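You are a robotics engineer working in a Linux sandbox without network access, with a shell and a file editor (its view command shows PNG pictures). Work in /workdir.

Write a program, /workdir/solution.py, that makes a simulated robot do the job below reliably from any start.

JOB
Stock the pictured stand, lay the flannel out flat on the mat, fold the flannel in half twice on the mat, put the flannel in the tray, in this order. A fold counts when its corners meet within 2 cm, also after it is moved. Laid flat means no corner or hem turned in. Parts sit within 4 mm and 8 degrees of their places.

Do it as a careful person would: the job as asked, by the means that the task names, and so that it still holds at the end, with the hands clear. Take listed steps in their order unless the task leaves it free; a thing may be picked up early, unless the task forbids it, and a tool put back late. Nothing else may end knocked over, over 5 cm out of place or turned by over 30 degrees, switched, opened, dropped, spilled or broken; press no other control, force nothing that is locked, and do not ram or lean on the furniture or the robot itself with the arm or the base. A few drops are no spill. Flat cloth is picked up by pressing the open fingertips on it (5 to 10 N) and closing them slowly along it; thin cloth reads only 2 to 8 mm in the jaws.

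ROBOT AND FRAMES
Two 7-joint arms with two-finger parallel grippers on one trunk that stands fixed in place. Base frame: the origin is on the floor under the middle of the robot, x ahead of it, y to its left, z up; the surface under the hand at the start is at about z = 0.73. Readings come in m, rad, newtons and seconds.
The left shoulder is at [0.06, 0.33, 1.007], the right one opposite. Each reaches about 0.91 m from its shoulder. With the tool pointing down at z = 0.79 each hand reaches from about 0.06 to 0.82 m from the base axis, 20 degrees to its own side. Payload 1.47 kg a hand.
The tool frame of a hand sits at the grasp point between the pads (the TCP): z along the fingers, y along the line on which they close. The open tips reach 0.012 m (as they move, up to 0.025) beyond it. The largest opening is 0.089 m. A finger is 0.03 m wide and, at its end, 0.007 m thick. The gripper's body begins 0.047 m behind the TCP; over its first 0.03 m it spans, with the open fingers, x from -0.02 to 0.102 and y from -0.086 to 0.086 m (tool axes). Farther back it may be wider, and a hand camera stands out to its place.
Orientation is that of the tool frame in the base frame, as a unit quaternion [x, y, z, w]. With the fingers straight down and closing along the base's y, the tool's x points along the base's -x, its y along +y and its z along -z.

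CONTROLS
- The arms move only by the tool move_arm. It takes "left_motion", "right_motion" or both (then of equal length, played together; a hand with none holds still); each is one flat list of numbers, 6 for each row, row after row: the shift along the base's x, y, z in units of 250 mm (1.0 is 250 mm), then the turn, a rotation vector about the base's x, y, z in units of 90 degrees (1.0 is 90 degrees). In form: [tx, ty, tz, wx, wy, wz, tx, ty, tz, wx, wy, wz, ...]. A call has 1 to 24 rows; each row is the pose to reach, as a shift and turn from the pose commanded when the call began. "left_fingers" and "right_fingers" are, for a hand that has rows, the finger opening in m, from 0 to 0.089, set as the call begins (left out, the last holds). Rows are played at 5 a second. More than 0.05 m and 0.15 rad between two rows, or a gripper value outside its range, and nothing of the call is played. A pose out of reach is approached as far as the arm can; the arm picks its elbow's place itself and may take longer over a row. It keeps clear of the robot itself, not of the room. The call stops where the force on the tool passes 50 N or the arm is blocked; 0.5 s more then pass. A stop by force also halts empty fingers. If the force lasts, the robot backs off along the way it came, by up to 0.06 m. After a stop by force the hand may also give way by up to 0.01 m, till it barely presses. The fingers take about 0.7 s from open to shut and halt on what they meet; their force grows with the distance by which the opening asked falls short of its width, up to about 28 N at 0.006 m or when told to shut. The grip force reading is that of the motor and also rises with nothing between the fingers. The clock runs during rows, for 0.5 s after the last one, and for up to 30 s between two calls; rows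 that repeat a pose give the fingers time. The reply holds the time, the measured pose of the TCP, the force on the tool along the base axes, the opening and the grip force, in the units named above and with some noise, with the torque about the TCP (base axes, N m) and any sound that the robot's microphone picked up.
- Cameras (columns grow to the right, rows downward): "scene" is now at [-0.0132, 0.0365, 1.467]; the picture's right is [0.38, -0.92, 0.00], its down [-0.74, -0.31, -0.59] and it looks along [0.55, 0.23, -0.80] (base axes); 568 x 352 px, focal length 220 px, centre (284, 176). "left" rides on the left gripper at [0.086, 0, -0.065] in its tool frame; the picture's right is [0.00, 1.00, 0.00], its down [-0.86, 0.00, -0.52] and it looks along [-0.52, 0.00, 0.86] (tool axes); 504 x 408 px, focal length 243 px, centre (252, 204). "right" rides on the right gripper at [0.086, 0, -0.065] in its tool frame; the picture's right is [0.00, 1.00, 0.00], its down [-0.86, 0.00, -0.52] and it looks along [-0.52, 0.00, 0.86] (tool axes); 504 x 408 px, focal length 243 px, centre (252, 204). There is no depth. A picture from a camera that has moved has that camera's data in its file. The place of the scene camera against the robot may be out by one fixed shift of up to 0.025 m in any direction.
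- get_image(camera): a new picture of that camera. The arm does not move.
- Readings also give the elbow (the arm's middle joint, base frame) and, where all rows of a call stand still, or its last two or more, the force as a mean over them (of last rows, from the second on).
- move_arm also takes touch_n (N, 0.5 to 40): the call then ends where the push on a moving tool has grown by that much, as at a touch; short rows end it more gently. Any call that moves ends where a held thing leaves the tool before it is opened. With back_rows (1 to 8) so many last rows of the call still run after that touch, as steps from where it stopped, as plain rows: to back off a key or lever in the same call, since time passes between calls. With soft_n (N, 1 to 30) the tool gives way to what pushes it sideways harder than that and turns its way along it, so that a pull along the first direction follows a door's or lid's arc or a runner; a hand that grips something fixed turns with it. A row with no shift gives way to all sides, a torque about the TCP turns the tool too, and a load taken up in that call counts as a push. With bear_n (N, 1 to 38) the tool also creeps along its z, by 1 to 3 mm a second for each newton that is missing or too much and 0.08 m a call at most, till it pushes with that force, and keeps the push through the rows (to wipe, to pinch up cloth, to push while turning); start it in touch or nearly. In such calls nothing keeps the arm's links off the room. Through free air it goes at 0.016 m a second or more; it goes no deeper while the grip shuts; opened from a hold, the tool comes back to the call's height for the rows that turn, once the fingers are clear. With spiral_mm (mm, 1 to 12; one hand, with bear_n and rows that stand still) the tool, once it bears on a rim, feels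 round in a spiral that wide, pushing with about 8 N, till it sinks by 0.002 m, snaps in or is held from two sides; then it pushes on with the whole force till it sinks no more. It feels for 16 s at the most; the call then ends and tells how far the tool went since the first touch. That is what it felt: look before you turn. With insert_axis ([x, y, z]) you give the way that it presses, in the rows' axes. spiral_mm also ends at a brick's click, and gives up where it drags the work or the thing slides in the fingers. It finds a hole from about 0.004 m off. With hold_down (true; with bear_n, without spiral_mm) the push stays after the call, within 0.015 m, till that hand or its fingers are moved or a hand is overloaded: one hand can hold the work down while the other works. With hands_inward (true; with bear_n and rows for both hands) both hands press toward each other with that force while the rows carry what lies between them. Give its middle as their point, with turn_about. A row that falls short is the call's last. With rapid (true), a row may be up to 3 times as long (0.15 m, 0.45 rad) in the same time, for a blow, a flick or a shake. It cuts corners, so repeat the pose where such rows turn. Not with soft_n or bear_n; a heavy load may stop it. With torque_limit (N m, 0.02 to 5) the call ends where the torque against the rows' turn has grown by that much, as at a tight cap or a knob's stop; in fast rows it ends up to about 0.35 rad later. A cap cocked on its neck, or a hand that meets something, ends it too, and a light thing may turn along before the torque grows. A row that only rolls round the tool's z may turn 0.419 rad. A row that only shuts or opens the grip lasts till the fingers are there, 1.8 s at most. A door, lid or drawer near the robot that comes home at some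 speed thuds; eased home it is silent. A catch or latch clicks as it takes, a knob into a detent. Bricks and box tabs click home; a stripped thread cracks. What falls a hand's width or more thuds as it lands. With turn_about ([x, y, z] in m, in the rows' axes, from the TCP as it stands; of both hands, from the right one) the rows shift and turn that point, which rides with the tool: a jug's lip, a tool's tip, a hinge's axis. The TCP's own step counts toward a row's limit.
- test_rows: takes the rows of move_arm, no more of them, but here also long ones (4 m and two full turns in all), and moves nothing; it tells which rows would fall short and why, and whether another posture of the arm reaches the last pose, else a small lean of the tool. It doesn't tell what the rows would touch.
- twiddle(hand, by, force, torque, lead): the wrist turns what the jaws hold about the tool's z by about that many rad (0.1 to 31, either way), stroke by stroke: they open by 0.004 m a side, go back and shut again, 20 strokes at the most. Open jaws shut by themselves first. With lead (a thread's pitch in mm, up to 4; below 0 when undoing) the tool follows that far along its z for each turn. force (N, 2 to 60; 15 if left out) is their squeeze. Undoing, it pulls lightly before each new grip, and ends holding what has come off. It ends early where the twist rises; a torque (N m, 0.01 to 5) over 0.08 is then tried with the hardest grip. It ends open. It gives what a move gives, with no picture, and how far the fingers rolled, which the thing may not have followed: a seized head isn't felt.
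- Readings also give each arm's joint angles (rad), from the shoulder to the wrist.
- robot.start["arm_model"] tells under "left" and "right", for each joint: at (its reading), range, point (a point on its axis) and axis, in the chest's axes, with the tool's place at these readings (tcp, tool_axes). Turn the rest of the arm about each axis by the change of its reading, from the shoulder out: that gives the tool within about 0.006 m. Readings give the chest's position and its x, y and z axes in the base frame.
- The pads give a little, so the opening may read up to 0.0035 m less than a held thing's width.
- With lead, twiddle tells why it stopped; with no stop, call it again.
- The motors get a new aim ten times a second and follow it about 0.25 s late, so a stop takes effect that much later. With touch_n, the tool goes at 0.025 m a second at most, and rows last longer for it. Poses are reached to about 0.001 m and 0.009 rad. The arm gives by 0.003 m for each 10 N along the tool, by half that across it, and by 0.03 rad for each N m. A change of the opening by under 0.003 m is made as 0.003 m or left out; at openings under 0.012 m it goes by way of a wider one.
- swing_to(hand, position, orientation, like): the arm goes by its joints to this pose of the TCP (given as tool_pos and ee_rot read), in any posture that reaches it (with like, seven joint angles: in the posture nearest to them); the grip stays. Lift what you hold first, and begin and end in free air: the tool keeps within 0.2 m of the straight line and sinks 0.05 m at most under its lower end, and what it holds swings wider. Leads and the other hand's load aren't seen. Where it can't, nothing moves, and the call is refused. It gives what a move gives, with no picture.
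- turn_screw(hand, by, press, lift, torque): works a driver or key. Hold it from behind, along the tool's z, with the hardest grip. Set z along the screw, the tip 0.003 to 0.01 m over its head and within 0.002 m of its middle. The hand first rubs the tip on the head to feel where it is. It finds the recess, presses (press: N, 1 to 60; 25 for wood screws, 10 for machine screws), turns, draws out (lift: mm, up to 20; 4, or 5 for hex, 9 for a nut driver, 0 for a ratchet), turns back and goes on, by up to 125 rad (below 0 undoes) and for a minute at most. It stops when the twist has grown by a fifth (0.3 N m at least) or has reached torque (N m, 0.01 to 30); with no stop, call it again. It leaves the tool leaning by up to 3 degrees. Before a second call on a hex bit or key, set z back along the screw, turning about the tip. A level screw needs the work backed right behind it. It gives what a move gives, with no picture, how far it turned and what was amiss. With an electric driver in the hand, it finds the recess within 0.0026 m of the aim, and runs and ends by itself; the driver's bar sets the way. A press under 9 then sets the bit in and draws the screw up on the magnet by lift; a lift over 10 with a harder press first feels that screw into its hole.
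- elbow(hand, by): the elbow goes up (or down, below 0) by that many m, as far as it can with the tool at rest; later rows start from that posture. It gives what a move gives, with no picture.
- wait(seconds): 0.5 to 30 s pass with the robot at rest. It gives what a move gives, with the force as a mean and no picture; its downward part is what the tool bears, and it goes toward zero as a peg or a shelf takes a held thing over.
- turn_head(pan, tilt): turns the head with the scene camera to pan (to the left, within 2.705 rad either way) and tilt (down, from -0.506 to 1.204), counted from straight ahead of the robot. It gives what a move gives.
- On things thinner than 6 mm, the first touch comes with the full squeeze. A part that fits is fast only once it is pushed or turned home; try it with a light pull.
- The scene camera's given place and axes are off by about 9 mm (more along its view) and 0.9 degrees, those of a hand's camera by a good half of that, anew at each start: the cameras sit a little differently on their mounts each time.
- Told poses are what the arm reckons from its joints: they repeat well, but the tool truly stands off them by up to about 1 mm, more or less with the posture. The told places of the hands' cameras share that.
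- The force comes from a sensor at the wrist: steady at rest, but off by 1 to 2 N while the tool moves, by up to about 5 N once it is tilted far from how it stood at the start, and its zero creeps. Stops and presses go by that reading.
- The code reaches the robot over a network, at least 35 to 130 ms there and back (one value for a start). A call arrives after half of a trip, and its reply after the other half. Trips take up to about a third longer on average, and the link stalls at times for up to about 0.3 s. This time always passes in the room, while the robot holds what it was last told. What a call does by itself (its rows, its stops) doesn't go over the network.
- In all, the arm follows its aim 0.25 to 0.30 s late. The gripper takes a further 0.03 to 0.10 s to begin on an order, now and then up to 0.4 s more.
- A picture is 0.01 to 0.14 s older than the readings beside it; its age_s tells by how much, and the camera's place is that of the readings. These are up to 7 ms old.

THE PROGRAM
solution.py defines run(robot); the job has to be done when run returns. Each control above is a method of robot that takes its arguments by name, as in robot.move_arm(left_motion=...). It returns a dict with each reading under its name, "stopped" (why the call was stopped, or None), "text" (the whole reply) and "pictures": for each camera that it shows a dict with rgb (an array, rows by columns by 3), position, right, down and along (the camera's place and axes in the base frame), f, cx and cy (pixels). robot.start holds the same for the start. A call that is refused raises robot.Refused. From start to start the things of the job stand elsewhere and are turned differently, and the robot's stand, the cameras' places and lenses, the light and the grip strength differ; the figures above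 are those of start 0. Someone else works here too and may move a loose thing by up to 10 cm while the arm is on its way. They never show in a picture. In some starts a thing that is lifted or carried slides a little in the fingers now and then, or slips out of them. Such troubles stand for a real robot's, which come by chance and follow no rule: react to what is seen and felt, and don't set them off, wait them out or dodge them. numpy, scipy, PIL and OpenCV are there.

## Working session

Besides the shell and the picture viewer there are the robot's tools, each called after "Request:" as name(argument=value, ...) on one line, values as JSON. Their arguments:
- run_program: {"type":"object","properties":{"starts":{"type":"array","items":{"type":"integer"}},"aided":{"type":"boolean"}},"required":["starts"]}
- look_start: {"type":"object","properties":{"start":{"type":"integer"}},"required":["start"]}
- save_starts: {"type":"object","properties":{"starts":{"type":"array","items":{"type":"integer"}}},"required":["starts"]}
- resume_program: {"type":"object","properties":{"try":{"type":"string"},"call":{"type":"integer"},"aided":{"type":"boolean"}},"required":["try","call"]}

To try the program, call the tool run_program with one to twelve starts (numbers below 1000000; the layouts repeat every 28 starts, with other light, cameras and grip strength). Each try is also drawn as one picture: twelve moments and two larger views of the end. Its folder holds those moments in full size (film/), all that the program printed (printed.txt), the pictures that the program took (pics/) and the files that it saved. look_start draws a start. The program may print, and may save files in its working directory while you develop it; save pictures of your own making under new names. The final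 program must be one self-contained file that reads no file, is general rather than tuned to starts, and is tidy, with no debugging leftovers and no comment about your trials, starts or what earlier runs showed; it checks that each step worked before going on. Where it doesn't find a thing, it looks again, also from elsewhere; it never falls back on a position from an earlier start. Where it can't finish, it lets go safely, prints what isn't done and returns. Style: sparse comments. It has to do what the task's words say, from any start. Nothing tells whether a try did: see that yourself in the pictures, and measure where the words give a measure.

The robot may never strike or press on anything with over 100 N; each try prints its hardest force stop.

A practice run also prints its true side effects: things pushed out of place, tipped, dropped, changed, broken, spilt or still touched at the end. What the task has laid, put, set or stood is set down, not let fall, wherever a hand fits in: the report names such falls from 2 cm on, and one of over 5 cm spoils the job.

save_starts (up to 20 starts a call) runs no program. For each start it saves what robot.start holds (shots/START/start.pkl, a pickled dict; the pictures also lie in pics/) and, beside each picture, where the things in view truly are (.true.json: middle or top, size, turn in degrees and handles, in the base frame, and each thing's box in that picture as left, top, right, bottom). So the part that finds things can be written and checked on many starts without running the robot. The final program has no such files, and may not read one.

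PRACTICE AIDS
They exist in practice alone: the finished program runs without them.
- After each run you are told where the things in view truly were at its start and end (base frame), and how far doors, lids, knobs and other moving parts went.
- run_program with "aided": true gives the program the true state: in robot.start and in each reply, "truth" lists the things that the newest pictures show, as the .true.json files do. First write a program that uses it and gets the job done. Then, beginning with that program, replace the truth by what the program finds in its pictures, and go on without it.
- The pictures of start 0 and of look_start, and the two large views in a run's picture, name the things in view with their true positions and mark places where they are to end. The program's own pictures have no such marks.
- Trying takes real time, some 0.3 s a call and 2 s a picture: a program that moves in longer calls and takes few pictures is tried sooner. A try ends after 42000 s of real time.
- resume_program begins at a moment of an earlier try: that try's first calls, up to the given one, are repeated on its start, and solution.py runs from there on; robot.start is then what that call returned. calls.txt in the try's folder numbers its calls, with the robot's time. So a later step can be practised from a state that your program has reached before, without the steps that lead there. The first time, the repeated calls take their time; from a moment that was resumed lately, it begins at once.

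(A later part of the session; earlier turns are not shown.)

```bash
cd /workdir && wc -l src/* dev/*.py dev/*.sh && cat dev/build.sh && cat src/50_cloth.py
```

```text
   289 src/10_core.py
   127 src/20_view.py
   352 src/25_shape.py
   143 src/28_bench.py
   434 src/30_stand.py
   165 src/40_outline.py
   125 src/45_room.py
   645 src/50_cloth.py
    22 src/90_main.py
    83 dev/base0.py
    15 dev/clash.py
    22 dev/corner_pics.py
    20 dev/corners.py
    12 dev/cu.py
    21 dev/curl.py
    68 dev/devtools.py
   177 dev/e70.py
    30 dev/eval_parts.py
    23 dev/exp_c1.py
    67 dev/exp_c10.py
    67 dev/exp_c11.py
    28 dev/exp_c2.py
    19 dev/exp_c3.py
    12 dev/exp_c4.py
    79 dev/exp_c5.py
    84 dev/exp_c6.py
    89 dev/exp_c7.py
    78 dev/exp_c8.py
    89 dev/exp_c9.py
    48 dev/exp_cloth.py
    34 dev/exp_l1.py
    65 dev/exp_l2.py
    57 dev/exp_l3.py
    12 dev/exp_l4.py
    19 dev/exp_l5.py
     8 dev/exp_l6.py
    17 dev/exp_l7.py
    23 dev/exp_l8.py
    21 dev/exp_l9.py
    16 dev/exp_s2.py
    11 dev/exp_stock.py
    18 dev/exp_survey.py
    22 dev/f1.py
    24 dev/f2.py
    24 dev/f2b.py
    17 dev/f2c.py
    16 dev/f2pics.py
    27 dev/f3.py
  2214 dev/final_070.py
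    16 dev/flats.py
    16 dev/flats2.py
    14 dev/hist.py
    28 dev/lab.py
    37 dev/lab_a.py
    10 dev/lab_b.py
    28 dev/lab_c.py
    10 dev/lab_m1.py
    19 dev/lab_m2.py
    28 dev/lab_m3.py
    13 dev/lab_m4.py
    25 dev/lab_m5.py
    19 dev/lab_m6.py
    12 dev/lab_m7.py
    17 dev/lab_m8.py
    31 dev/lab_n1.py
    52 dev/lab_p1.py
     6 dev/lab_q1.py
    36 dev/lab_r1.py
    81 dev/lab_r2.py
    18 dev/lab_r2_run.py
    10 dev/labpics.py
    20 dev/layers.py
    49 dev/lib.py
    16 dev/mont.py
    27 dev/nest.py
    21 dev/ortho.py
    16 dev/packs.py
    18 dev/par.py
    11 dev/pick.py
     9 dev/plan_pic.py
     6 dev/pm.py
    17 dev/q1.py
    18 dev/q2.py
    18 dev/q3.py
    10 dev/q4.py
    14 dev/q5.py
     9 dev/q6.py
     8 dev/r1.py
    11 dev/r2.py
    11 dev/r3.py
    27 dev/repinch.py
    16 dev/rooms.py
     6 dev/s1.py
    10 dev/s2.py
    12 dev/s3.py
    18 dev/shear.py
    13 dev/strip.py
     3 dev/sub.py
    15 dev/t_block.py
    27 dev/t_choose.py
    22 dev/t_cloth.py
    11 dev/t_elbow.py
    24 dev/t_flip.py
    18 dev/t_flip2.py
    12 dev/t_mat.py
    44 dev/t_mock.py
    30 dev/t_mock10.py
    30 dev/t_mock11.py
    15 dev/t_mock6.py
    14 dev/t_mock7.py
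    10 dev/t_mock8.py
    17 dev/t_mock9.py
    35 dev/t_plan.py
    13 dev/t_restow.py
    22 dev/t_ret.py
    10 dev/t_stand.py
    11 dev/tagpics.py
    14 dev/tops.py
    46 dev/tune.py
    12 dev/zoom.py
     7 dev/zt.py
     5 dev/build.sh
     7 dev/lg.sh
     9 dev/z2.sh
  7498 total
#!/bin/bash
# build.sh -> final program (dbg lines stripped);  build.sh exp.py -> dev program
cd /workdir
if [ -z "$1" ]; then cat src/*.py | grep -vE '^\s*dbg(_look)?\(' > solution.py; else cat src/*.py dev/devtools.py "$@" > solution.py; fi
python3 -c "import ast;ast.parse(open('solution.py').read())"

# ---------------------------------------------------------------- handling the flannel

# depth: how far in from a hem or crease the cloth is held. overlap: how far in from its side. gap, gathered: the openings
# between which the pressed fingers gather a ridge. drift: how far the hand moves inward meanwhile, so that the outer finger
# sweeps an edge up. tilt: sets both fingertips down. press: the push. rise: how far the hand lifts off before it shuts.
# top: the cloth's height. least: what the shut jaws read with all layers in them. hang: how far the cloth hangs from them.
# sweep: how far it is stroked flat when let go.
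Bite = namedtuple("Bite", "depth overlap gap gathered drift tilt press rise top least hang sweep")
HEM = Bite(0.034, 0.012, 0.044, 0.012, 0.016, 0.02, 6, 0, 0.002, 0.0015, 0.301, 0.06)
TOP_LAYER = HEM._replace(gap=0.04, drift=0, tilt=0, press=5, top=0.004)
SHEET = Bite(0.018, 0.012, 0.048, 0.022, 0, 0, 6, 0.006, 0.002, 0.0018, 0.1495, 0)
CREASE = Bite(0.018, 0.01, 0.052, 0.026, 0, 0, 8, 0.0075, 0.004, 0.003, 0.1495, 0)
LAYERS = Bite(0.026, 0.017, 0.05, 0.01, 0, 0, 0, 0, 0.004, 0.0032, 0.1415, 0)
PACKET = Bite(0.038, 0.012, 0.046, 0.035, 0.019, 0.04, 3, 0, 0.007, 0.003, 0.141, 0)
PUSH, DIE, LOW = 0.003, 0.012, 0.008
LEANS = sorted(grid(np.linspace(-0.7, 0.7, 15), np.linspace(-0.4, 0.4, 9)), key=lambda lean: lean ** 2 @ [1, 3])
Stop = namedtuple("Stop", "place height yaw")
Spot = namedtuple("Spot", "middle way run_up")
Step = namedtuple("Step", "do worked repeatable height top name")


class Pinch(namedtuple("Pinch", "hand mark offset inset yaw inward bite cost")):
    """A pinch beside a mark, which is a point of the flannel's outline."""

    @staticmethod
    def across(hand, mark, along, inward, bite, flip, inset=0.0):
        offset = inward * (bite.depth - bite.gap / 2) * (bite.drift > 0) + along * (bite.overlap + inset)
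        yaw = wrap(angle_of(along) + flip, azimuth(hand, mark + offset) - PI)
        return Pinch(hand, mark, offset, inset, yaw, inward, bite, 1.0 * (flip != 0) + 20 * inset)

    @property
    def held(self):
        return self.mark + self.offset + self.inward * self.bite.drift

    def with_bite(self, **changes):
        return self._replace(bite=self.bite._replace(**changes))

    def pose(self, z):
        return Pose.by_point(vec(self.mark + self.offset, z), self.yaw, self.inward * self.bite.tilt)


def abreast(middle, facing, span):
    """The places of the two hands side by side."""
    return {hand: middle + side * span / 2 * left_of(heading(facing)) for hand, side in zip(HANDS, (1, -1))}


def trailing(length, run_up, floor=0.0):
    """How far short of their last place, and how high, the hands pass as they lay down cloth that hangs by length.
    The lower hem touches down at a glancing angle, so that it is dragged out straight and not turned under."""
    room = min(1.0, run_up / 0.08)
    return [(length + run_up, length + 0.04), (length + run_up, length + 0.006 * room), (length - 0.025, length - 0.011 - 0.008 * room),
            (0.03, floor + 0.035), (0.012, floor + 0.016), (0, floor + 0.008)]


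class Hands:
    """Pinches, carries and lets go of cloth."""

    def __init__(self, bench):
        self.bench, self.rig = bench, bench.rig
        self.holding, self.missed, self.touched = {}, [], False

    # ---- planning

    def lack(self, hand, pose, gap):
        """By how much reach and room fall short at a pose, in m."""
        elbow_room = norm((pose.point([0, 0, -0.25]) - SHOULDER[hand])[:2]) - 0.225
        slacks = [reach_slack(hand, pose) - 0.012, elbow_room, 0.08 * (wrist_slack(hand, pose) - 0.28),
                  3 * self.bench.hand_room(pose, gap, 0, floor=TABLE - 0.005)]
        return -sum(min(0, slack) for slack in slacks)

    def strain(self, pinch):
        """How awkward a pinch is: more so over the board's edge or where one has missed, impossible over the tray's rim."""
        pose, partner = pinch.pose(self.bench.support(pinch.held) + 0.005), other_hand(pinch.hand)
        swept = pose.point(grid((-0.017, 0, 0.017), np.linspace(-1, 1, 9) * (pinch.bite.gap / 2 + 0.009), [tip_reach(0)]))
        tray, board, lack = self.bench[TRAY].inset(swept), self.bench[BOARD].inset(swept), self.lack(pinch.hand, pose, pinch.bite.gap)
        if lack > 0.008 or tray.min() < 0.004 and tray.max() > 0 or partner in self.holding and apart(pose, self.rig.aim[partner]) < 0.008:
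            return np.inf
        misses = sum(norm(pinch.held - other.held) < 0.03 and abs(wrap(pinch.yaw - other.yaw, 0, PI)) < 0.3 for other in self.missed)
        return pinch.cost + 0.6 * misses + 100 * lack + 2 * (board.min() < 0 < board.max())

    def posture(self, hand, stop, way):
        """The most upright pose for a stop, leaning along the way rather than aside, with its cost."""
        best = (np.inf, None)
        for ahead, aside in LEANS:
            cost = ahead ** 2 + 3 * aside ** 2
            if cost > best[0]:
                break
            height = TABLE + stop.height + 0.017 * (abs(ahead) + abs(aside))
            pose = Pose.by_point(vec(stop.place, height), stop.yaw, ahead * way + aside * left_of(way))
            best = min(best, (cost + 200 * self.lack(hand, pose, 0.028), pose), key=lambda option: option[0])
        crossed = max(0, -stop.place[1] * np.sign(SHOULDER[hand][1]) - 0.3)
        return best[0] + 8 * crossed, best[1]

    def routes(self, stops, way):
        """The hands' poses for their stops, and how awkward they are at the worst."""
        postures = {hand: [self.posture(hand, stop, way) for stop in stops[hand]] for hand in stops}
        routes = {hand: [pose for _, pose in postures[hand]] for hand in stops}
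        crowding = max(max(0, 0.012 - apart(a, b)) for a, b in zip(*routes.values())) if len(routes) > 1 else 0
        return routes, sum(max(cost for cost, _ in postures[hand]) for hand in stops) + 1000 * crowding

    def best_pair(self, options, stops_of, way, limit):
        """The easiest pair of pinches, of each hand's options, with which the stops can be reached; with its cost."""
        rated = [[(self.strain(pinch), pinch) for pinch in options[hand]] for hand in HANDS]
        best = (limit, None)
        for (first, left), (second, right) in sorted(itertools.product(*rated), key=lambda pair: pair[0][0] + pair[1][0])[:12]:
            if first + second >= best[0]:
                break
            pair = {"left": left, "right": right}
            best = min(best, (first + second + self.routes(stops_of(pair), way)[1], pair), key=lambda option: option[0])
        return best

    # ---- handling

    def holds(self):
        """Whether each hand that had cloth still has it."""
        kept = {hand: pinch for hand, pinch in self.holding.items() if self.rig.gap(hand) > 0.001}
        whole, self.holding = len(kept) == len(self.holding), kept
        return whole

    def tips(self, hand):
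        return self.rig.pose(hand).point([0, 0, tip_reach(0)])

    def hover(self, pinch):
        arrived = self.bench.travel(pinch.hand, pinch.pose(self.bench.support(pinch.held) + 0.06), fingers=pinch.bite.gap)
        if arrived:
            self.rig.raise_elbow(pinch.hand)
        else:
            self.missed.append(pinch)
        return arrived

    def press(self, pinches):
        """Sets the open fingertips on the cloth. Returns whether they bear on it."""
        rig, force, self.touched = self.rig, max(pinch.bite.press for pinch in pinches), True
        rig.move({pinch.hand: [pinch.pose(self.bench.support(pinch.held) + pinch.bite.top + 0.003)] for pinch in pinches}, step=0.012, rest=1)
        return self.bear([pinch.hand for pinch in pinches], force)

    def bear(self, hands, force):
        return any(self.rig.stay(hands, 7, bear_n=force) and all(self.rig.force(hand)[2] > 0.4 * force for hand in hands) for _ in range(3))

    def tilt_down(self, pinch):
        """Tilts a hand that presses on a heap of cloth till its outer finger touches the ground beside it."""
        rig, hand, gap = self.rig, pinch.hand, pinch.bite.gap
        for _ in range(2):
            ends = rig.pose(hand).point(grid([0], (-gap / 2 - 0.003, gap / 2 + 0.003), [tip_reach(gap)]))
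            aloft = ends[:, 2].min() - self.bench.support(pinch.held)
            dbg("  aloft", hand, round(aloft * 1000, 1))
            if aloft > 0.001:
                pinch = pinch.with_bite(tilt=pinch.bite.tilt + min(0.15, (aloft + 0.0005) / (gap + 0.006)))
                rig.go(hand, pinch.pose(self.tips(hand)[2]), rest=1)
                self.bear([hand], pinch.bite.press)
            else:
                break

    def close(self, pinches, bearing):
        """Closes the pressed fingers step by step. Returns whether each hand has caught cloth."""
        rig, bite, hands = self.rig, pinches[0].bite, [pinch.hand for pinch in pinches]
        steps = max(1, round((bite.gap - bite.gathered) / 0.008))
        for opening in np.linspace(bite.gap, bite.gathered, steps + 1)[1:]:
            if bearing:
                rig.move({pinch.hand: [rig.aim[pinch.hand].moved(vec(pinch.inward * bite.drift / steps, 0))] for pinch in pinches},
                         fingers=opening, bear_n=bite.press)
                bearing = not rig.now["stopped"]
        if bearing and bite.rise:
            rig.move({hand: [rig.aim[hand].moved(bite.rise * UP)] for hand in hands}, rest=1)
        return self.shut(pinches, bearing)

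    def shut(self, pinches, ready):
        """Shuts the fingers if they are ready and lifts a little. Returns whether each hand has caught cloth."""
        rig, hands = self.rig, [pinch.hand for pinch in pinches]
        if ready:
            rig.stay(hands, 1, fingers=0)
            dbg("  shut", [rig.gap(hand) for hand in hands])
            dbg_look(self, "shut", hands)
        rig.move({pinch.hand: [Pose.by_point(self.tips(pinch.hand) + 0.02 * UP, pinch.yaw)] for pinch in pinches}, step=0.008, rest=1)
        dbg("pinch", ready, hands, [rig.gap(hand) for hand in hands])
        self.holding.update((pinch.hand, pinch) for pinch in pinches if ready and HEM.least <= rig.gap(pinch.hand) < 0.016)
        empty = [pinch for pinch in pinches if pinch.hand not in self.holding]
        self.missed += empty
        if empty:
            rig.stay([pinch.hand for pinch in empty], 3, fingers=empty[0].bite.gap)
        return not empty

    def full(self):
        """Whether each hand has a full ridge of cloth; one that jams the jaws loses its inner layers."""
        return all(pinch.bite.least < self.rig.gap(hand) < 0.0095 for hand, pinch in self.holding.items())

    def take_tip(self, pinch):
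        """Goes over a tip of the flannel, follows it if it has shifted and pinches it. Returns whether the hand holds it."""
        for _ in range(4):
            if self.strain(pinch) == np.inf or not self.hover(pinch):
                break
            into = unit(pinch.held - pinch.mark)
            near = Outline(self.rig.look(pinch.hand), pinch.mark, 0.24, self.bench.support(pinch.held) - TABLE + pinch.bite.top)
            tip = near.tip_near(pinch.mark, into)
            dbg("near", pinch.hand, None if tip is None else (tip - pinch.mark) * 1000, corner_truth(pinch.mark if tip is None else tip))
            if tip is not None and self.strain(pinch._replace(mark=tip)) < np.inf:
                pinch = pinch._replace(mark=tip)
            if near.covers(pinch.mark + pinch.offset):
                bearing = self.press([pinch])
                if bearing and pinch.bite.drift and not near.covers(pinch.mark + pinch.offset - pinch.inward * pinch.bite.gap / 2):
                    self.tilt_down(pinch)
                if self.close([pinch], bearing):
                    return True
                pinch = pinch._replace(offset=pinch.offset + 0.007 * into)
            elif near.found:
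                pinch = pinch._replace(mark=near.outermost(pinch.mark, -into))
            else:
                break
        self.missed.append(pinch)
        return False

    def take_together(self, pinches):
        """Pinches with the hovering hands at once. Returns whether each holds the cloth well."""
< truncated lines 346-534 >
...[hand].yaw + share * (top[hand].yaw - pair[hand].yaw)))
        return stops

    def choose(self, outline, spot):
        """The best pinches at the two ends of a hem, in the order in which to make them; None if no hem can be taken."""
        def stops_of(pair):
            return {hand: stops[2::4] for hand, stops in self.laying(pair, spot, SIDE - 2 * HEM.overlap).items()}

        def joins(ends, *tips):
            return all(any(norm(tip.p - end) < (0.07 if outline.area > 0.8 * SIDE ** 2 else 0.045) for end in ends) for tip in tips)

        # Taking the edge just laid again only helps a flannel that is nearly open and was held cleanly. An open one gains by
        # being turned over, as it is when the right hand comes first; a curled corner that is left alone then faces the mat.
        again = 3 + self.repeats if self.snagged or self.repeats else np.interp(outline.area / SIDE ** 2, (0.84, 0.88, 0.94, 0.97), (3, -1, -1, 2.5))
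        loose = outline.open_side()
        hems = sorted(((cost + again * joins(self.laid_edge, a, b) - 3 * joins(loose, a, b), a, b) for cost, a, b in outline.hems()),
                      key=lambda hem: hem[0])
        best = (hems[0][0] + 4 if hems else 0, None, False)
        for (cost, a, b), (first, second) in itertools.product(hems, (HANDS, HANDS[::-1])):
            turn = abs(wrap(angle_of(spot.way) - PI / 2 - angle_of(a.p - b.p if first == "left" else b.p - a.p)))
            cost += 0.3 * turn - 1.5 * (first == "right" and bool(self.curled) and not (joins(self.curled, a) or joins(self.curled, b)))
            if cost < best[0] and turn < 1.9:
                options = {first: list(self.pinches(first, a, 1)), second: list(self.pinches(second, b, -1))}
                strain, pair = self.best_pair(options, stops_of, -spot.way, best[0] - cost)
                if pair:
                    best = (cost + strain, [pair[first], pair[second]][::1 if a.angle < b.angle else -1], joins(self.laid_edge, a, b))
        dbg("choose %.2f" % best[0], best[1] and [(p.hand, p.mark, round(p.yaw, 2), p.bite.drift > 0, corner_truth(p.mark)) for p in best[1]])
        self.repeats = (self.repeats + 1) * best[2]
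        return best[1]

    def take_hem(self, first, second):
        """Pinches one tip, draws it aside if the other hand needs the room, and pinches the other."""
        self.bench.park(second.hand)
        if not self.take_tip(first):
            return False
        away = unit(first.mark - second.mark)
        for shift in np.arange(0, 0.13, 0.02):
            stop = Stop(self.holding[first.hand].held + away * shift, 0.02 + 0.012 * (shift > 0), first.yaw)
            pose = self.posture(first.hand, stop, away)[1]
            if min(apart(pose, second.pose(TABLE + up)) for up in (0, 0.06)) > 0.025:
                break
        if shift > 0 and not self.drag(first.hand, stop, away):
            return False
        return self.take_tip(second) and len(self.holding) == 2

    def lay(self, pair, spot):
        """Lifts the held hem, draws it taut and lays the flannel on the spot."""
        way, widest = -spot.way, SIDE + 0.008 - sum(HEM.overlap + pinch.inset for pinch in pair.values())
        span = min(norm(self.tips("left") - self.tips("right")), widest - 0.015)
        while span < 0.25 and self.routes(self.lifting(pair, spot, span), way)[1] > 2:
            span += 0.02
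        if not self.carry(self.lifting(pair, spot, span), way, 0.035, rest=2):
            return
        if not self.carry({hand: stops[:1] for hand, stops in self.laying(pair, spot, widest).items()}, way, 0.003, touch_n=4):
            return
        dbg("stretched", span, norm(self.tips("left") - self.tips("right")), self.rig.gap("left"), self.rig.gap("right"))
        laying = self.laying(pair, spot, norm(self.tips("left") - self.tips("right")) - 0.005)
        self.snagged = self.doubled or max(self.rig.gap(hand) for hand in HANDS) > 0.0034
        if not self.carry({hand: stops[:3] for hand, stops in laying.items()}, way, 0.025, rest=3):
            return
        dbg_look(self, "hang")
        if self.carry({hand: stops[3:] for hand, stops in laying.items()}, way, 0.026, rest=2):
            self.place, self.laid_edge, self.missed = spot.middle, [self.tips(hand)[:2] + 0.02 * spot.way for hand in HANDS], []
            self.release(spot.way, HEM.sweep)

    def draw(self, outline):
        """Draws a tip of the flannel out, and toward the place where both hands reach well."""
        shift, mat, options = (self.HANDY + self.bench[MAT].p[:2]) / 2 - outline.middle, self.bench[MAT].p[:2], []
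        for tip, hand, side in itertools.product(outline.tips, HANDS, (1, -1)):
            outward = unit(tip.p - outline.middle)
            goal = np.clip(tip.p + shift + 0.05 * outward, mat - 0.17, mat + 0.17)
            for pinch in self.pinches(hand, tip, side):
                stop = Stop(goal, 0.03, wrap(pinch.yaw, azimuth(hand, goal) - PI))
                if abs(stop.yaw - pinch.yaw) < 1:
                    options.append((self.strain(pinch) + tip.angle - 15 * outward @ (goal - tip.p), pinch, stop))
        options = [(cost + self.posture(pinch.hand, stop, pinch.inward)[0], pinch, stop)
                   for cost, pinch, stop in sorted(options, key=lambda option: option[0])[:12] if cost < np.inf]
        if not options:
            raise Trouble("the flannel lies where no hand can pinch it")
        _, pinch, stop = min(options, key=lambda option: option[0])
        dbg("draw", pinch.hand, pinch.mark, stop.place, corner_truth(pinch.mark))
        self.bench.park(other_hand(pinch.hand))
        if self.take_tip(pinch) and self.drag(pinch.hand, stop, pinch.inward):
            self.place = (outline.middle + stop.place) / 2

    def spread(self, outline):
        """One step toward a flat flannel: a hem is taken and laid afresh or, if none can be, a tip is drawn out."""
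        self.doubled = bool(self.laid_edge) and outline.area < 0.62 * SIDE ** 2 and self.passes % 3 < 2
        spot = self.spot(PI, SIDE, SIDE, 0.08)
        dbg("spot", spot.middle - self.bench[MAT].p[:2], spot, self.doubled)
        pinches = self.choose(outline, spot)
        if pinches is None:
            self.draw(outline)
        elif self.take_hem(*pinches):
            self.lay({pinch.hand: pinch for pinch in pinches}, spot)
        self.passes, self.curled = self.passes + 1, []
        return True

    def is_flat(self, outline):
        """Whether it lies open and square on the mat, with its far corners, which end up on the outside of the packet, not curled up."""
        slack = 0.0007 * max(0, self.passes - 4)
        dbg("flat %.1f %.1f" % (1000 * outline.unevenness(), 1000 * outline.shear()), (1000 * outline.bluntness()).round())
        if outline.unevenness() > 0.012 + 1.2 * slack or outline.bluntness().max() > 0.0105 + 0.3 * slack or outline.shear() > 0.009 + slack:
            return False
        if self.bench[MAT].inset(outline.corners).min() < -0.012:
            return False
        for corner, yaw, limit in zip(outline.corners[2:], (-1.0, 1.0 - 2 * PI), (0.008, 0.0075)):
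            height = outline.curl(corner, self.bench.view_of("left", corner, 0.13, yaw, 1.0))
            dbg("curl %.1f" % (1000 * height), corner_truth(corner))
            if height > limit + slack:
                self.curled = [corner]
                return False
        return True

    # ---- folding and stowing

    def moving(self, pair, spot):
        """The stops that lift the flannel by a crease till it hangs, and trail it down on a spot."""
        left, right = (pair[hand].held for hand in HANDS)
        turn, span, stops = wrap(angle_of(spot.way) - PI / 2 - angle_of(left - right)), 0.99 * norm(left - right), {}
        aside = left_of(spot.way) * (sum(pinch.offset for pinch in pair.values()) @ turned(-turn).apply(vec(left_of(spot.way), 0))[:2]) / 2
        floor = self.bench.support(spot.middle) - TABLE + pair["left"].bite.top / 2
        for hand, pinch in pair.items():
            length = pinch.bite.hang
            end = spot.middle + spot.way * (length - SIDE / 4) + aside
            path = [(end - spot.way * short, up, turn) for short, up in trailing(length, spot.run_up, floor)]
            shares = np.arange(0, 1, 0.55 / max(abs(turn), 0.55))
            path = [((1 - share) * (left + right) / 2 + share * path[0][0], path[0][1], share * turn) for share in shares] + path
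            stops[hand] = [Stop(abreast(place, angle_of(left - right) - PI / 2 + twist, span)[hand], up, pinch.yaw + twist) for place, up, twist in path]
        return stops

    @staticmethod
    def at_ends(marks, bites):
        """Each hand's ways of pinching its end of the line between two marks."""
        along = unit(marks[1] - marks[0])
        return {hand: [Pinch.across(hand, mark, side * along, left_of(along), bite, flip, inset)
                       for flip, inset in grid((0, PI), (0, 0.017, 0.034, 0.05) if bite is SHEET else [0])]
                for hand, mark, bite, side in zip(HANDS, marks, bites, (1, -1))}

    def take_up(self, outline, marks, bites, spot):
        """Lifts the flannel by the line between two marks and brings it to where it starts to trail. Returns whether it did."""
        cost, pair = self.best_pair(self.at_ends(marks, bites), lambda pair: self.moving(pair, spot), spot.way, 12)
        dbg("plan", round(cost, 2), spot, pair and [(p.mark, round(p.yaw, 2)) for p in pair.values()])
        if not (pair and self.poise(pair, outline) and self.take_both(pair)):
            return False
        self.place = spot.middle
        return self.carry({hand: stops[:-5] for hand, stops in self.moving(pair, spot).items()}, spot.way, 0.022, rest=1)

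    def lay_down(self, spot):
        """Trails the hanging flannel onto a spot. Returns whether both hands brought it there."""
        dbg_look(self, "high")
        stops = self.moving(self.holding, spot)
        if not (self.carry({hand: stops[hand][-6:-4] for hand in HANDS}, spot.way, 0.02, rest=2)
                and self.carry({hand: stops[hand][-4:] for hand in HANDS}, spot.way, 0.024, rest=1)):
            return False
        dbg_look(self, "down")
        self.place, self.laid_edge = spot.middle, [self.tips(hand)[:2] + 0.02 * spot.way for hand in HANDS]
        self.release(spot.way)
        return True

    def first_fold(self, outline):
        """Lifts the flannel by its middle so that its halves hang together, turns it and lays it down as a strip with the crease
        on the left and the near half, whose corners were pinched last, underneath."""
        spot = self.spot(PI / 2, SIDE / 2, SIDE, 0.11)
        return self.take_up(outline, outline.midline(3), (SHEET, SHEET), spot) and self.lay_down(spot)

    def second_fold(self, outline):
        """Folds the strip in the same way, to a packet with the new crease toward the robot."""
        spot = self.spot(PI, SIDE / 2, SIDE / 2, 0.11)
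        return self.take_up(outline, outline.midline(3), (CREASE, LAYERS), spot) and self.lay_down(spot)

    def packet_bites(self, outline):
        """The bites for a packet: the deeper, the further its outer layer stands off the inner one; after a miss, with more push."""
        depth = np.clip(outline.size[1] - 0.136, 0.035, 0.055)
        dbg("depth %.0f" % (1000 * depth))
        return [PACKET._replace(depth=depth, gap=depth + 0.008, gathered=depth - PUSH - 0.004 * self.stalls, drift=depth / 2)] * 2

    def tighten(self, outline):
        """Takes the packet up by its crease and lays it down again, which evens its layers."""
        spot = self.spot(PI, SIDE / 2, SIDE / 2, 0.11)
        return self.take_up(outline, outline.crease_ends(), self.packet_bites(outline), spot) and self.lay_down(spot)

    def stow(self, outline):
        """Carries the packet by its crease and draws it into the tray over the far rim."""
        def spot_in(tray):
            way = -heading(tray_heading(tray))
            return Spot(tray.p[:2] - 0.008 * way, way, 0.08)

        tray = Clearer(self.bench).find_tray()
        if not self.take_up(outline, outline.crease_ends(), self.packet_bites(outline), spot_in(tray)):
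            return False
        seen = find_level(TRAY, [self.rig.look(hand) for hand in HANDS], tray.p, np.arange(0, PI / 2, 0.04))
        dbg("tray from above", seen.score, against_truth(seen))
        if seen.score > 0.3 and 0.008 < norm(seen.p - tray.p) < 0.13:
            tray = self.bench.note(seen)
        return self.lay_down(spot_in(tray))

    def is_strip(self, outline):
        return outline.is_folded(SIDE / 2, SIDE, self.leeway)

    def is_packet(self, outline):
        return outline.is_folded(SIDE / 2, SIDE / 2, self.leeway + 0.004)

    @staticmethod
    def is_loose_packet(outline):
        return outline.is_folded(SIDE / 2, SIDE / 2, 0.022)

    def is_stowed(self, outline):
        tray = fit(self.bench[TRAY], [outline.view], (8, 6, 4, 3, 2), LEVEL)
        dbg("tray at last", tray.score, against_truth(tray), tray.inset(outline.points).min())
        return tray.score > 0.3 and tray.inset(outline.points).min() > 0.003 and self.is_packet(outline)

    def run(self):
        """Does one step at a time and looks. A step that fails is repeated if it can be; else the flannel is laid out afresh."""
        def untouched_sheet(outline):
            return not self.touched and outline.unevenness() < 0.016

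        def untouched_strip(outline):
            return not self.touched and outline.is_folded(SIDE / 2, SIDE, self.leeway + 0.004)

        steps = [Step(self.spread, self.is_flat, None, 0.42, HEM.top, "lay the flannel out flat"),
                 Step(self.first_fold, self.is_strip, untouched_sheet, 0.35, CREASE.top, "fold the flannel once"),
                 Step(self.second_fold, self.is_loose_packet, untouched_strip, 0.28, PACKET.top, "fold the flannel again"),
                 Step(self.tighten, self.is_packet, self.is_loose_packet, 0.28, PACKET.top, "bring the flannel's corners together"),
                 Step(self.stow, self.is_stowed, self.is_packet, 0.3, PACKET.top, "put the flannel in the tray")]
        self.bench.lowest = TABLE + 0.13
        Clearer(self.bench).run()
        done, outline = 0, self.look()
        for _ in range(self.MOST_STEPS):
            step, self.touched = steps[done], False
            finished = step.do(outline)
            self.let_go()
            outline = self.look(step.height, step.top)
            if finished and step.worked(outline):
                done, self.stalls = done + 1, 0
            elif done and self.stalls < 2 and step.repeatable(outline):
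                self.stalls += 1
            elif done:
                done, self.stalls, self.passes, self.leeway = 0, 0, 0, self.leeway + 0.001
            dbg("STEP", step.name, "->", done, "t=%.0f" % self.rig.now["t"])
            if done == len(steps):
                return
        raise Trouble("it could not " + steps[done].name)
```

```bash
cd /workdir && sed -n 205,410p src/50_cloth.py
```

```text
                pinch = pinch._replace(offset=pinch.offset + 0.007 * into)
            elif near.found:
                pinch = pinch._replace(mark=near.outermost(pinch.mark, -into))
            else:
                break
        self.missed.append(pinch)
        return False

    def take_together(self, pinches):
        """Pinches with the hovering hands at once. Returns whether each holds the cloth well."""
        return self.close(pinches, self.press(pinches)) and self.full()

    def take_packet(self, pinches):
        """Pinches a packet at its crease. The outer fingers stand the crease up as they close and rise; the nearly shut
        fingers then sink round it, which nests the outer layer on the inner one."""
        bite, ready = pinches[0].bite, self.press(pinches)
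        rising = [(DIE + share * (bite.gathered - DIE), rise * bite.depth) for share, rise in ((0.74, 0.35), (0.43, 0.52), (0, 0.57))]
        for gap, height in [(bite.gathered, 0.005)] + rising + [(DIE, LOW)]:
            poses = {pinch.hand: [pinch.pose(self.bench.support(pinch.held) + height).moved(vec(pinch.inward * (bite.gap - gap) / 2, 0))]
                     for pinch in pinches}
            ready = ready and self.rig.move(poses, fingers=gap, rest=1)
            dbg_look(self, "arc", HANDS)
        return self.shut(pinches, ready) and self.full()

    def take_layers(self, crease, hems):
        """Pinches two layers at their open hems. Lifting their crease raises a ridge in both; nearly shut fingers run down it
        to the hems and sink, which nests the outer layer on the inner one."""
        rig, hand, along, span = self.rig, hems.hand, unit(hems.held - crease.held), norm(hems.held - crease.held)

        def astride(distance, height, lean):
            return Pose.by_point(vec(crease.held + distance * along, TABLE + height), hems.yaw, -lean * along)

        def raised(height, lean=0.0):
            return Pose.by_point(vec(crease.held, TABLE + height), crease.yaw, lean * along)

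        rig.go(hand, astride(0.08, 0.112, 0.5), fingers=hems.bite.gap)
        rig.go(crease.hand, raised(0.085, 0.15), step=0.008, rest=1)
        rig.go(hand, astride(0.056, 0.082, 0.5), astride(0.048, 0.059, 0.5), step=0.01, rest=1)
        rig.stay(hand, 3, fingers=hems.bite.gathered)
        for low, high, step in ((0.039, 0.085, 0.008), (0.016, 0.062, 0.005)):
            rig.move({hand: [astride(span - 0.015, low, 0.33)], crease.hand: [raised(high)]}, step=step, rest=2)
        rig.stay(hand, 1, fingers=0)
        dbg_look(self, "shut", [hand])
        dbg("pinch", True, [hand], [rig.gap(hand)])
        self.holding[hand] = hems
        return self.holds() and self.full()

    def poise(self, pair, outline):
        """Brings both hands over their pinches. Returns whether the flannel still lies there as outlined."""
        self.bench.park("left")
        return self.hover(pair["right"]) and self.hover(pair["left"]) and outline.unmoved([self.rig.look(hand) for hand in HANDS])

    def take_both(self, pair):
        """Pinches with both poised hands. Returns whether both hold the cloth well."""
        if pair["right"].bite is SHEET:
            return self.take_together(list(pair.values()))
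        if pair["right"].bite is not LAYERS:
            return self.take_packet(list(pair.values()))
        self.touched = self.take_together([pair["left"]])
        return self.touched and self.take_layers(pair["left"], pair["right"])

    def carry(self, stops, way, step, rest=0, **options):
        """Takes the held cloth through stops. Returns whether all went well."""
        done = self.rig.move(self.routes(stops, way)[0], step=step, rest=rest, **options)
        if not done and self.rig.bumped():
            self.bench.bumps += 1
        return self.holds() and (done or "touch_n" in options)

    def near_tray(self, places):
        return self.bench[TRAY].inset(np.array(places)).max() > -0.07

    def drag(self, hand, stop, way):
        """Draws held cloth along the table, or well above the tray's rim where that is near."""
        start = stop._replace(place=self.tips(hand)[:2], yaw=self.rig.aim[hand].yaw)
        stops = [end._replace(height=0.06) for end in (start, stop)] if self.near_tray([start.place, stop.place]) else [stop]
        return self.carry({hand: stops}, way, 0.018, rest=1)

    def release(self, way, sweep=0.0):
        """Opens the hands and lifts them; with a sweep, the rear fingers first stroke the pinched hem flat."""
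        rig, hands = self.rig, sorted(self.holding)
        ends = {hand: Stop(self.tips(hand)[:2], self.tips(hand)[2] - TABLE, rig.aim[hand].yaw) for hand in hands}
        middle = np.mean([end.place for end in ends.values()], 0)
        rig.stay(hands, 2, fingers=0.028)
        self.holding = {}
        strokes = [([(0.005, 0), (0.5 * sweep, -0.004), (sweep, -0.004)], 0.006)] if sweep else []
        for path, step in strokes + [([(sweep + 0.004, 0.012), (sweep + 0.012, 0.05)], 0.014)]:
            self.carry({hand: [Stop(end.place + way * ahead + 0.16 * min(ahead, sweep) * unit(end.place - middle), end.height + up, end.yaw)
                               for ahead, up in path] for hand, end in ends.items()}, way, step, rest=1)

    def let_go(self):
        """Sets down whatever cloth the hands still hold; what hangs from them is trailed over the mat toward the robot."""
        self.holds()
        for hand in set(HANDS) - set(self.holding):
            if self.holding:
                self.rig.go(hand, self.rig.aim[hand].moved(0.03 * UP), fingers=0.03)
                self.bench.park(hand)
        if self.holding:
            pinches, mat, tips = dict(self.holding), self.bench[MAT].p, {hand: self.tips(hand) for hand in self.holding}
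            middle = np.mean(list(tips.values()), 0)
            way, up = -unit(sum(pinch.inward for pinch in pinches.values())), middle[2] - TABLE
            end, path = vec(max(middle[0], mat[0] - 0.2), middle[1]), []
            if up > 0.08:
                way, end = vec(-1, 0), vec(mat[0] - 0.13, np.clip(middle[1], mat[1] - 0.05, mat[1] + 0.03))
                path.append((min(up, 0.3) - 0.02, up))
            places = {hand: tip[:2] + end - middle[:2] for hand, tip in tips.items()}
            cramped = self.near_tray(list(places.values()))
            path.append((0, 0.028 if cramped else self.bench.support(end) - TABLE + 0.012))
            self.carry({hand: [Stop(place - short * way, height, self.rig.aim[hand].yaw) for short, height in path]
                        for hand, place in places.items()}, way, 0.025, rest=1)
            self.holding = pinches
            self.release(way, 0 if cramped else min(pinch.bite.sweep for pinch in pinches.values()) / 2)


class Folder(Hands):
    """Spreads the flannel, folds it twice and lays it in the tray."""
    HANDY = vec(0.38, 0.16)
    MOST_STEPS = 40

    def __init__(self, bench):
        super().__init__(bench)
        self.place, self.laid_edge = bench[MAT].p[:2], []
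        self.passes, self.repeats, self.stalls, self.leeway = 0, 0, 0, 0.0
        self.doubled, self.snagged, self.curled = False, False, []

    def look(self, height=0.42, top=HEM.top):
        """The outline from above; where it is cut off or missing, the hand looks again from elsewhere."""
        bench, place, found = self.bench, self.place, []
        hand = "left" if place[1] > 0.03 else "right"
        bench.park(other_hand(hand))
        bench.unwind(hand)
        for attempt, shift in enumerate([(0, 0), (0, 0), (0.05, -0.15), (-0.1, 0.15), (0.1, 0.1), (-0.1, -0.1)]):
            view = bench.view_of(hand, place, height + 0.02 * min(attempt, 3), -PI / 2, 0.12)
            outline = Outline(view, place, 0.9, bench.support(place) - TABLE + top)
            found += [outline] * bool(outline.found)
            if outline.whole and (norm(outline.middle - place) < 0.07 or attempt > 0):
                break
            place, height = outline.middle if outline.found else bench[MAT].p[:2] + shift, 0.42
            if outline.found and not outline.whole:
                place = place + 0.025 * (attempt + 1) * unit(outline.points[~outline.seen].mean(0) - place)
        if not found:
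            raise Trouble("the flannel was not found")
        outline = found[-1] if found[-1].whole else max(found, key=lambda outline: outline.area)
        self.place = outline.middle
        dbg("outline %.3f uneven %.1f" % (outline.area / SIDE ** 2, 1000 * outline.unevenness()), outline.size, cloth_truth(), "fill %.3f" % (outline.area / outline.size.prod()), outline.whole)
        return outline

    def spot(self, toward, length, width, run_up):
        """A handy place on the mat for a rectangle that is laid along a heading, clear of other things and with room for the run-up."""
        bench, options = self.bench, []
        rim = np.array([vec(place * [length, width] / 2, 0.008) for place in grid(*[np.linspace(-1, 1, 11)] * 2) if np.abs(place).max() > 0.99])
        touchdown = grid([-length / 2 - run_up], np.linspace(-width, width, 11) / 2, [0])
        leeway = MAT.size[:2] / 2 - turned(toward).apply(rim).max(0)[:2]
        for x, y, turn in grid(np.linspace(-leeway[0], leeway[0], 17), np.linspace(-leeway[1], leeway[1], 23), (-0.1, -0.05, 0, 0.05, 0.1)):
            middle = bench[MAT].p + [x, y, 0]
            points, line = (turned(toward + turn).apply(part) + middle for part in (rim, touchdown))
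            rooms = vec(bench[MAT].inset(points).min() + 0.006, -bench[TRAY].inset(points).max() - 0.02, 0.003 - bench[BOARD].inset(points).max(),
                        bench[STAND].distance(points).min(), bench[LEAFLET].distance(points).min() - 0.04)
            short = max(0, bench[TRAY].inset(line).max() + 0.005, bench[LEAFLET].inset(line).max() + 0.005)
            far_right = points[np.argmax(points @ [1, -1, 0])]
            stretch = rises(norm((far_right - SHOULDER["right"])[:2]), 0.685, 0.703) * (length == SIDE)
            handiness = 2 * np.abs(middle[:2] - self.HANDY).sum() + 0.5 * (abs(turn) + stretch) + 10 * max(0, middle[1] - 0.3)
            options.append((np.exp(-rooms / 0.012).sum() + handiness + 6 * short, Spot(middle[:2], heading(toward + turn), max(0.03, run_up - short))))
        return min(options, key=lambda option: option[0])[1]

    # ---- laying it out flat

    def pinches(self, hand, tip, side):
        """Ways of pinching a tip: a flat one across the hem that leaves it on that side, a rolled one across its point.
        Of doubled cloth only the top layer is taken, so that it falls open."""
        rolled = 1 - rises(tip.angle, 0.9, 1.3)
        for (twist, inset), flip in itertools.product(((0, 0), (0.4, 0), (-0.4, 0), (0.8, 0), (1.2, 0), (0, 0.009), (0, 0.022)), (0, PI)):
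            along = heading(angle_of(tip.ways[side]) + side * (rolled * tip.angle / 2 + twist))
            flat = Pinch.across(hand, tip.p, along, side * left_of(along), HEM, flip, inset)
            share = max(rolled, rises(twist, 0.2, 0.8))
            offset = (1 - share) * flat.offset + share * 0.022 * unit(tip.ways[1] + tip.ways[-1])
            cost = 0.1 * (flip != 0) + 1.2 * abs(twist) + 45 * inset
            pinch = flat._replace(offset=offset, cost=cost).with_bite(drift=HEM.drift * (share < 0.5))
            yield pinch._replace(offset=pinch.held - tip.p, bite=TOP_LAYER) if self.doubled and rolled < 0.25 else pinch

    @staticmethod
    def laying(pair, spot, span):
        """The stops that trail the hanging flannel onto the mat, from its far side toward the robot."""
        facing, length = angle_of(-spot.way), HEM.hang
        turn = wrap(facing + PI / 2 - angle_of(pair["left"].mark - pair["right"].mark))
        path = [(length - 0.07, length + 0.04)] + trailing(length, spot.run_up)
        middle = spot.middle + left_of(spot.way) * (pair["left"].inset - pair["right"].inset) / 2
        return {hand: [Stop(abreast(middle - (short + SIDE / 2 - length) * spot.way, facing, span)[hand], up,
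                            wrap(facing + PI / 2, pinch.yaw + turn, PI)) for short, up in path] for hand, pinch in pair.items()}

    def lifting(self, pair, spot, span):
        """The stops that lift the held hem from where the hands are and turn it across the spot."""
        tips, stops = {hand: self.tips(hand)[:2] for hand in HANDS}, {hand: [] for hand in HANDS}
        across, middle = tips["left"] - tips["right"], (tips["left"] + tips["right"]) / 2
        top = {hand: laying[0] for hand, laying in self.laying(pair, spot, span).items()}
        goal, turn = (top["left"].place + top["right"].place) / 2, wrap(angle_of(spot.way) - PI / 2 - angle_of(across))
        for share, rise in ((0, 0.2), (0.15, 0.45), (0.4, 0.7), (0.7, 0.9), (1, 1)):
            places = abreast(middle + share * (goal - middle), angle_of(-spot.way) - (1 - share) * turn, span + (1 - rise) * (norm(across) - span))
            for hand in HANDS:
                stops[hand].append(Stop(places[hand], top[hand].height * rise, pair[hand].yaw + share * (top[hand].yaw - pair[hand].yaw)))
        return stops

    def choose(self, outline, spot):
        """The best pinches at the two ends of a hem, in the order in which to make them; None if no hem can be taken."""
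        def stops_of(pair):
            return {hand: stops[2::4] for hand, stops in self.laying(pair, spot, SIDE - 2 * HEM.overlap).items()}
```

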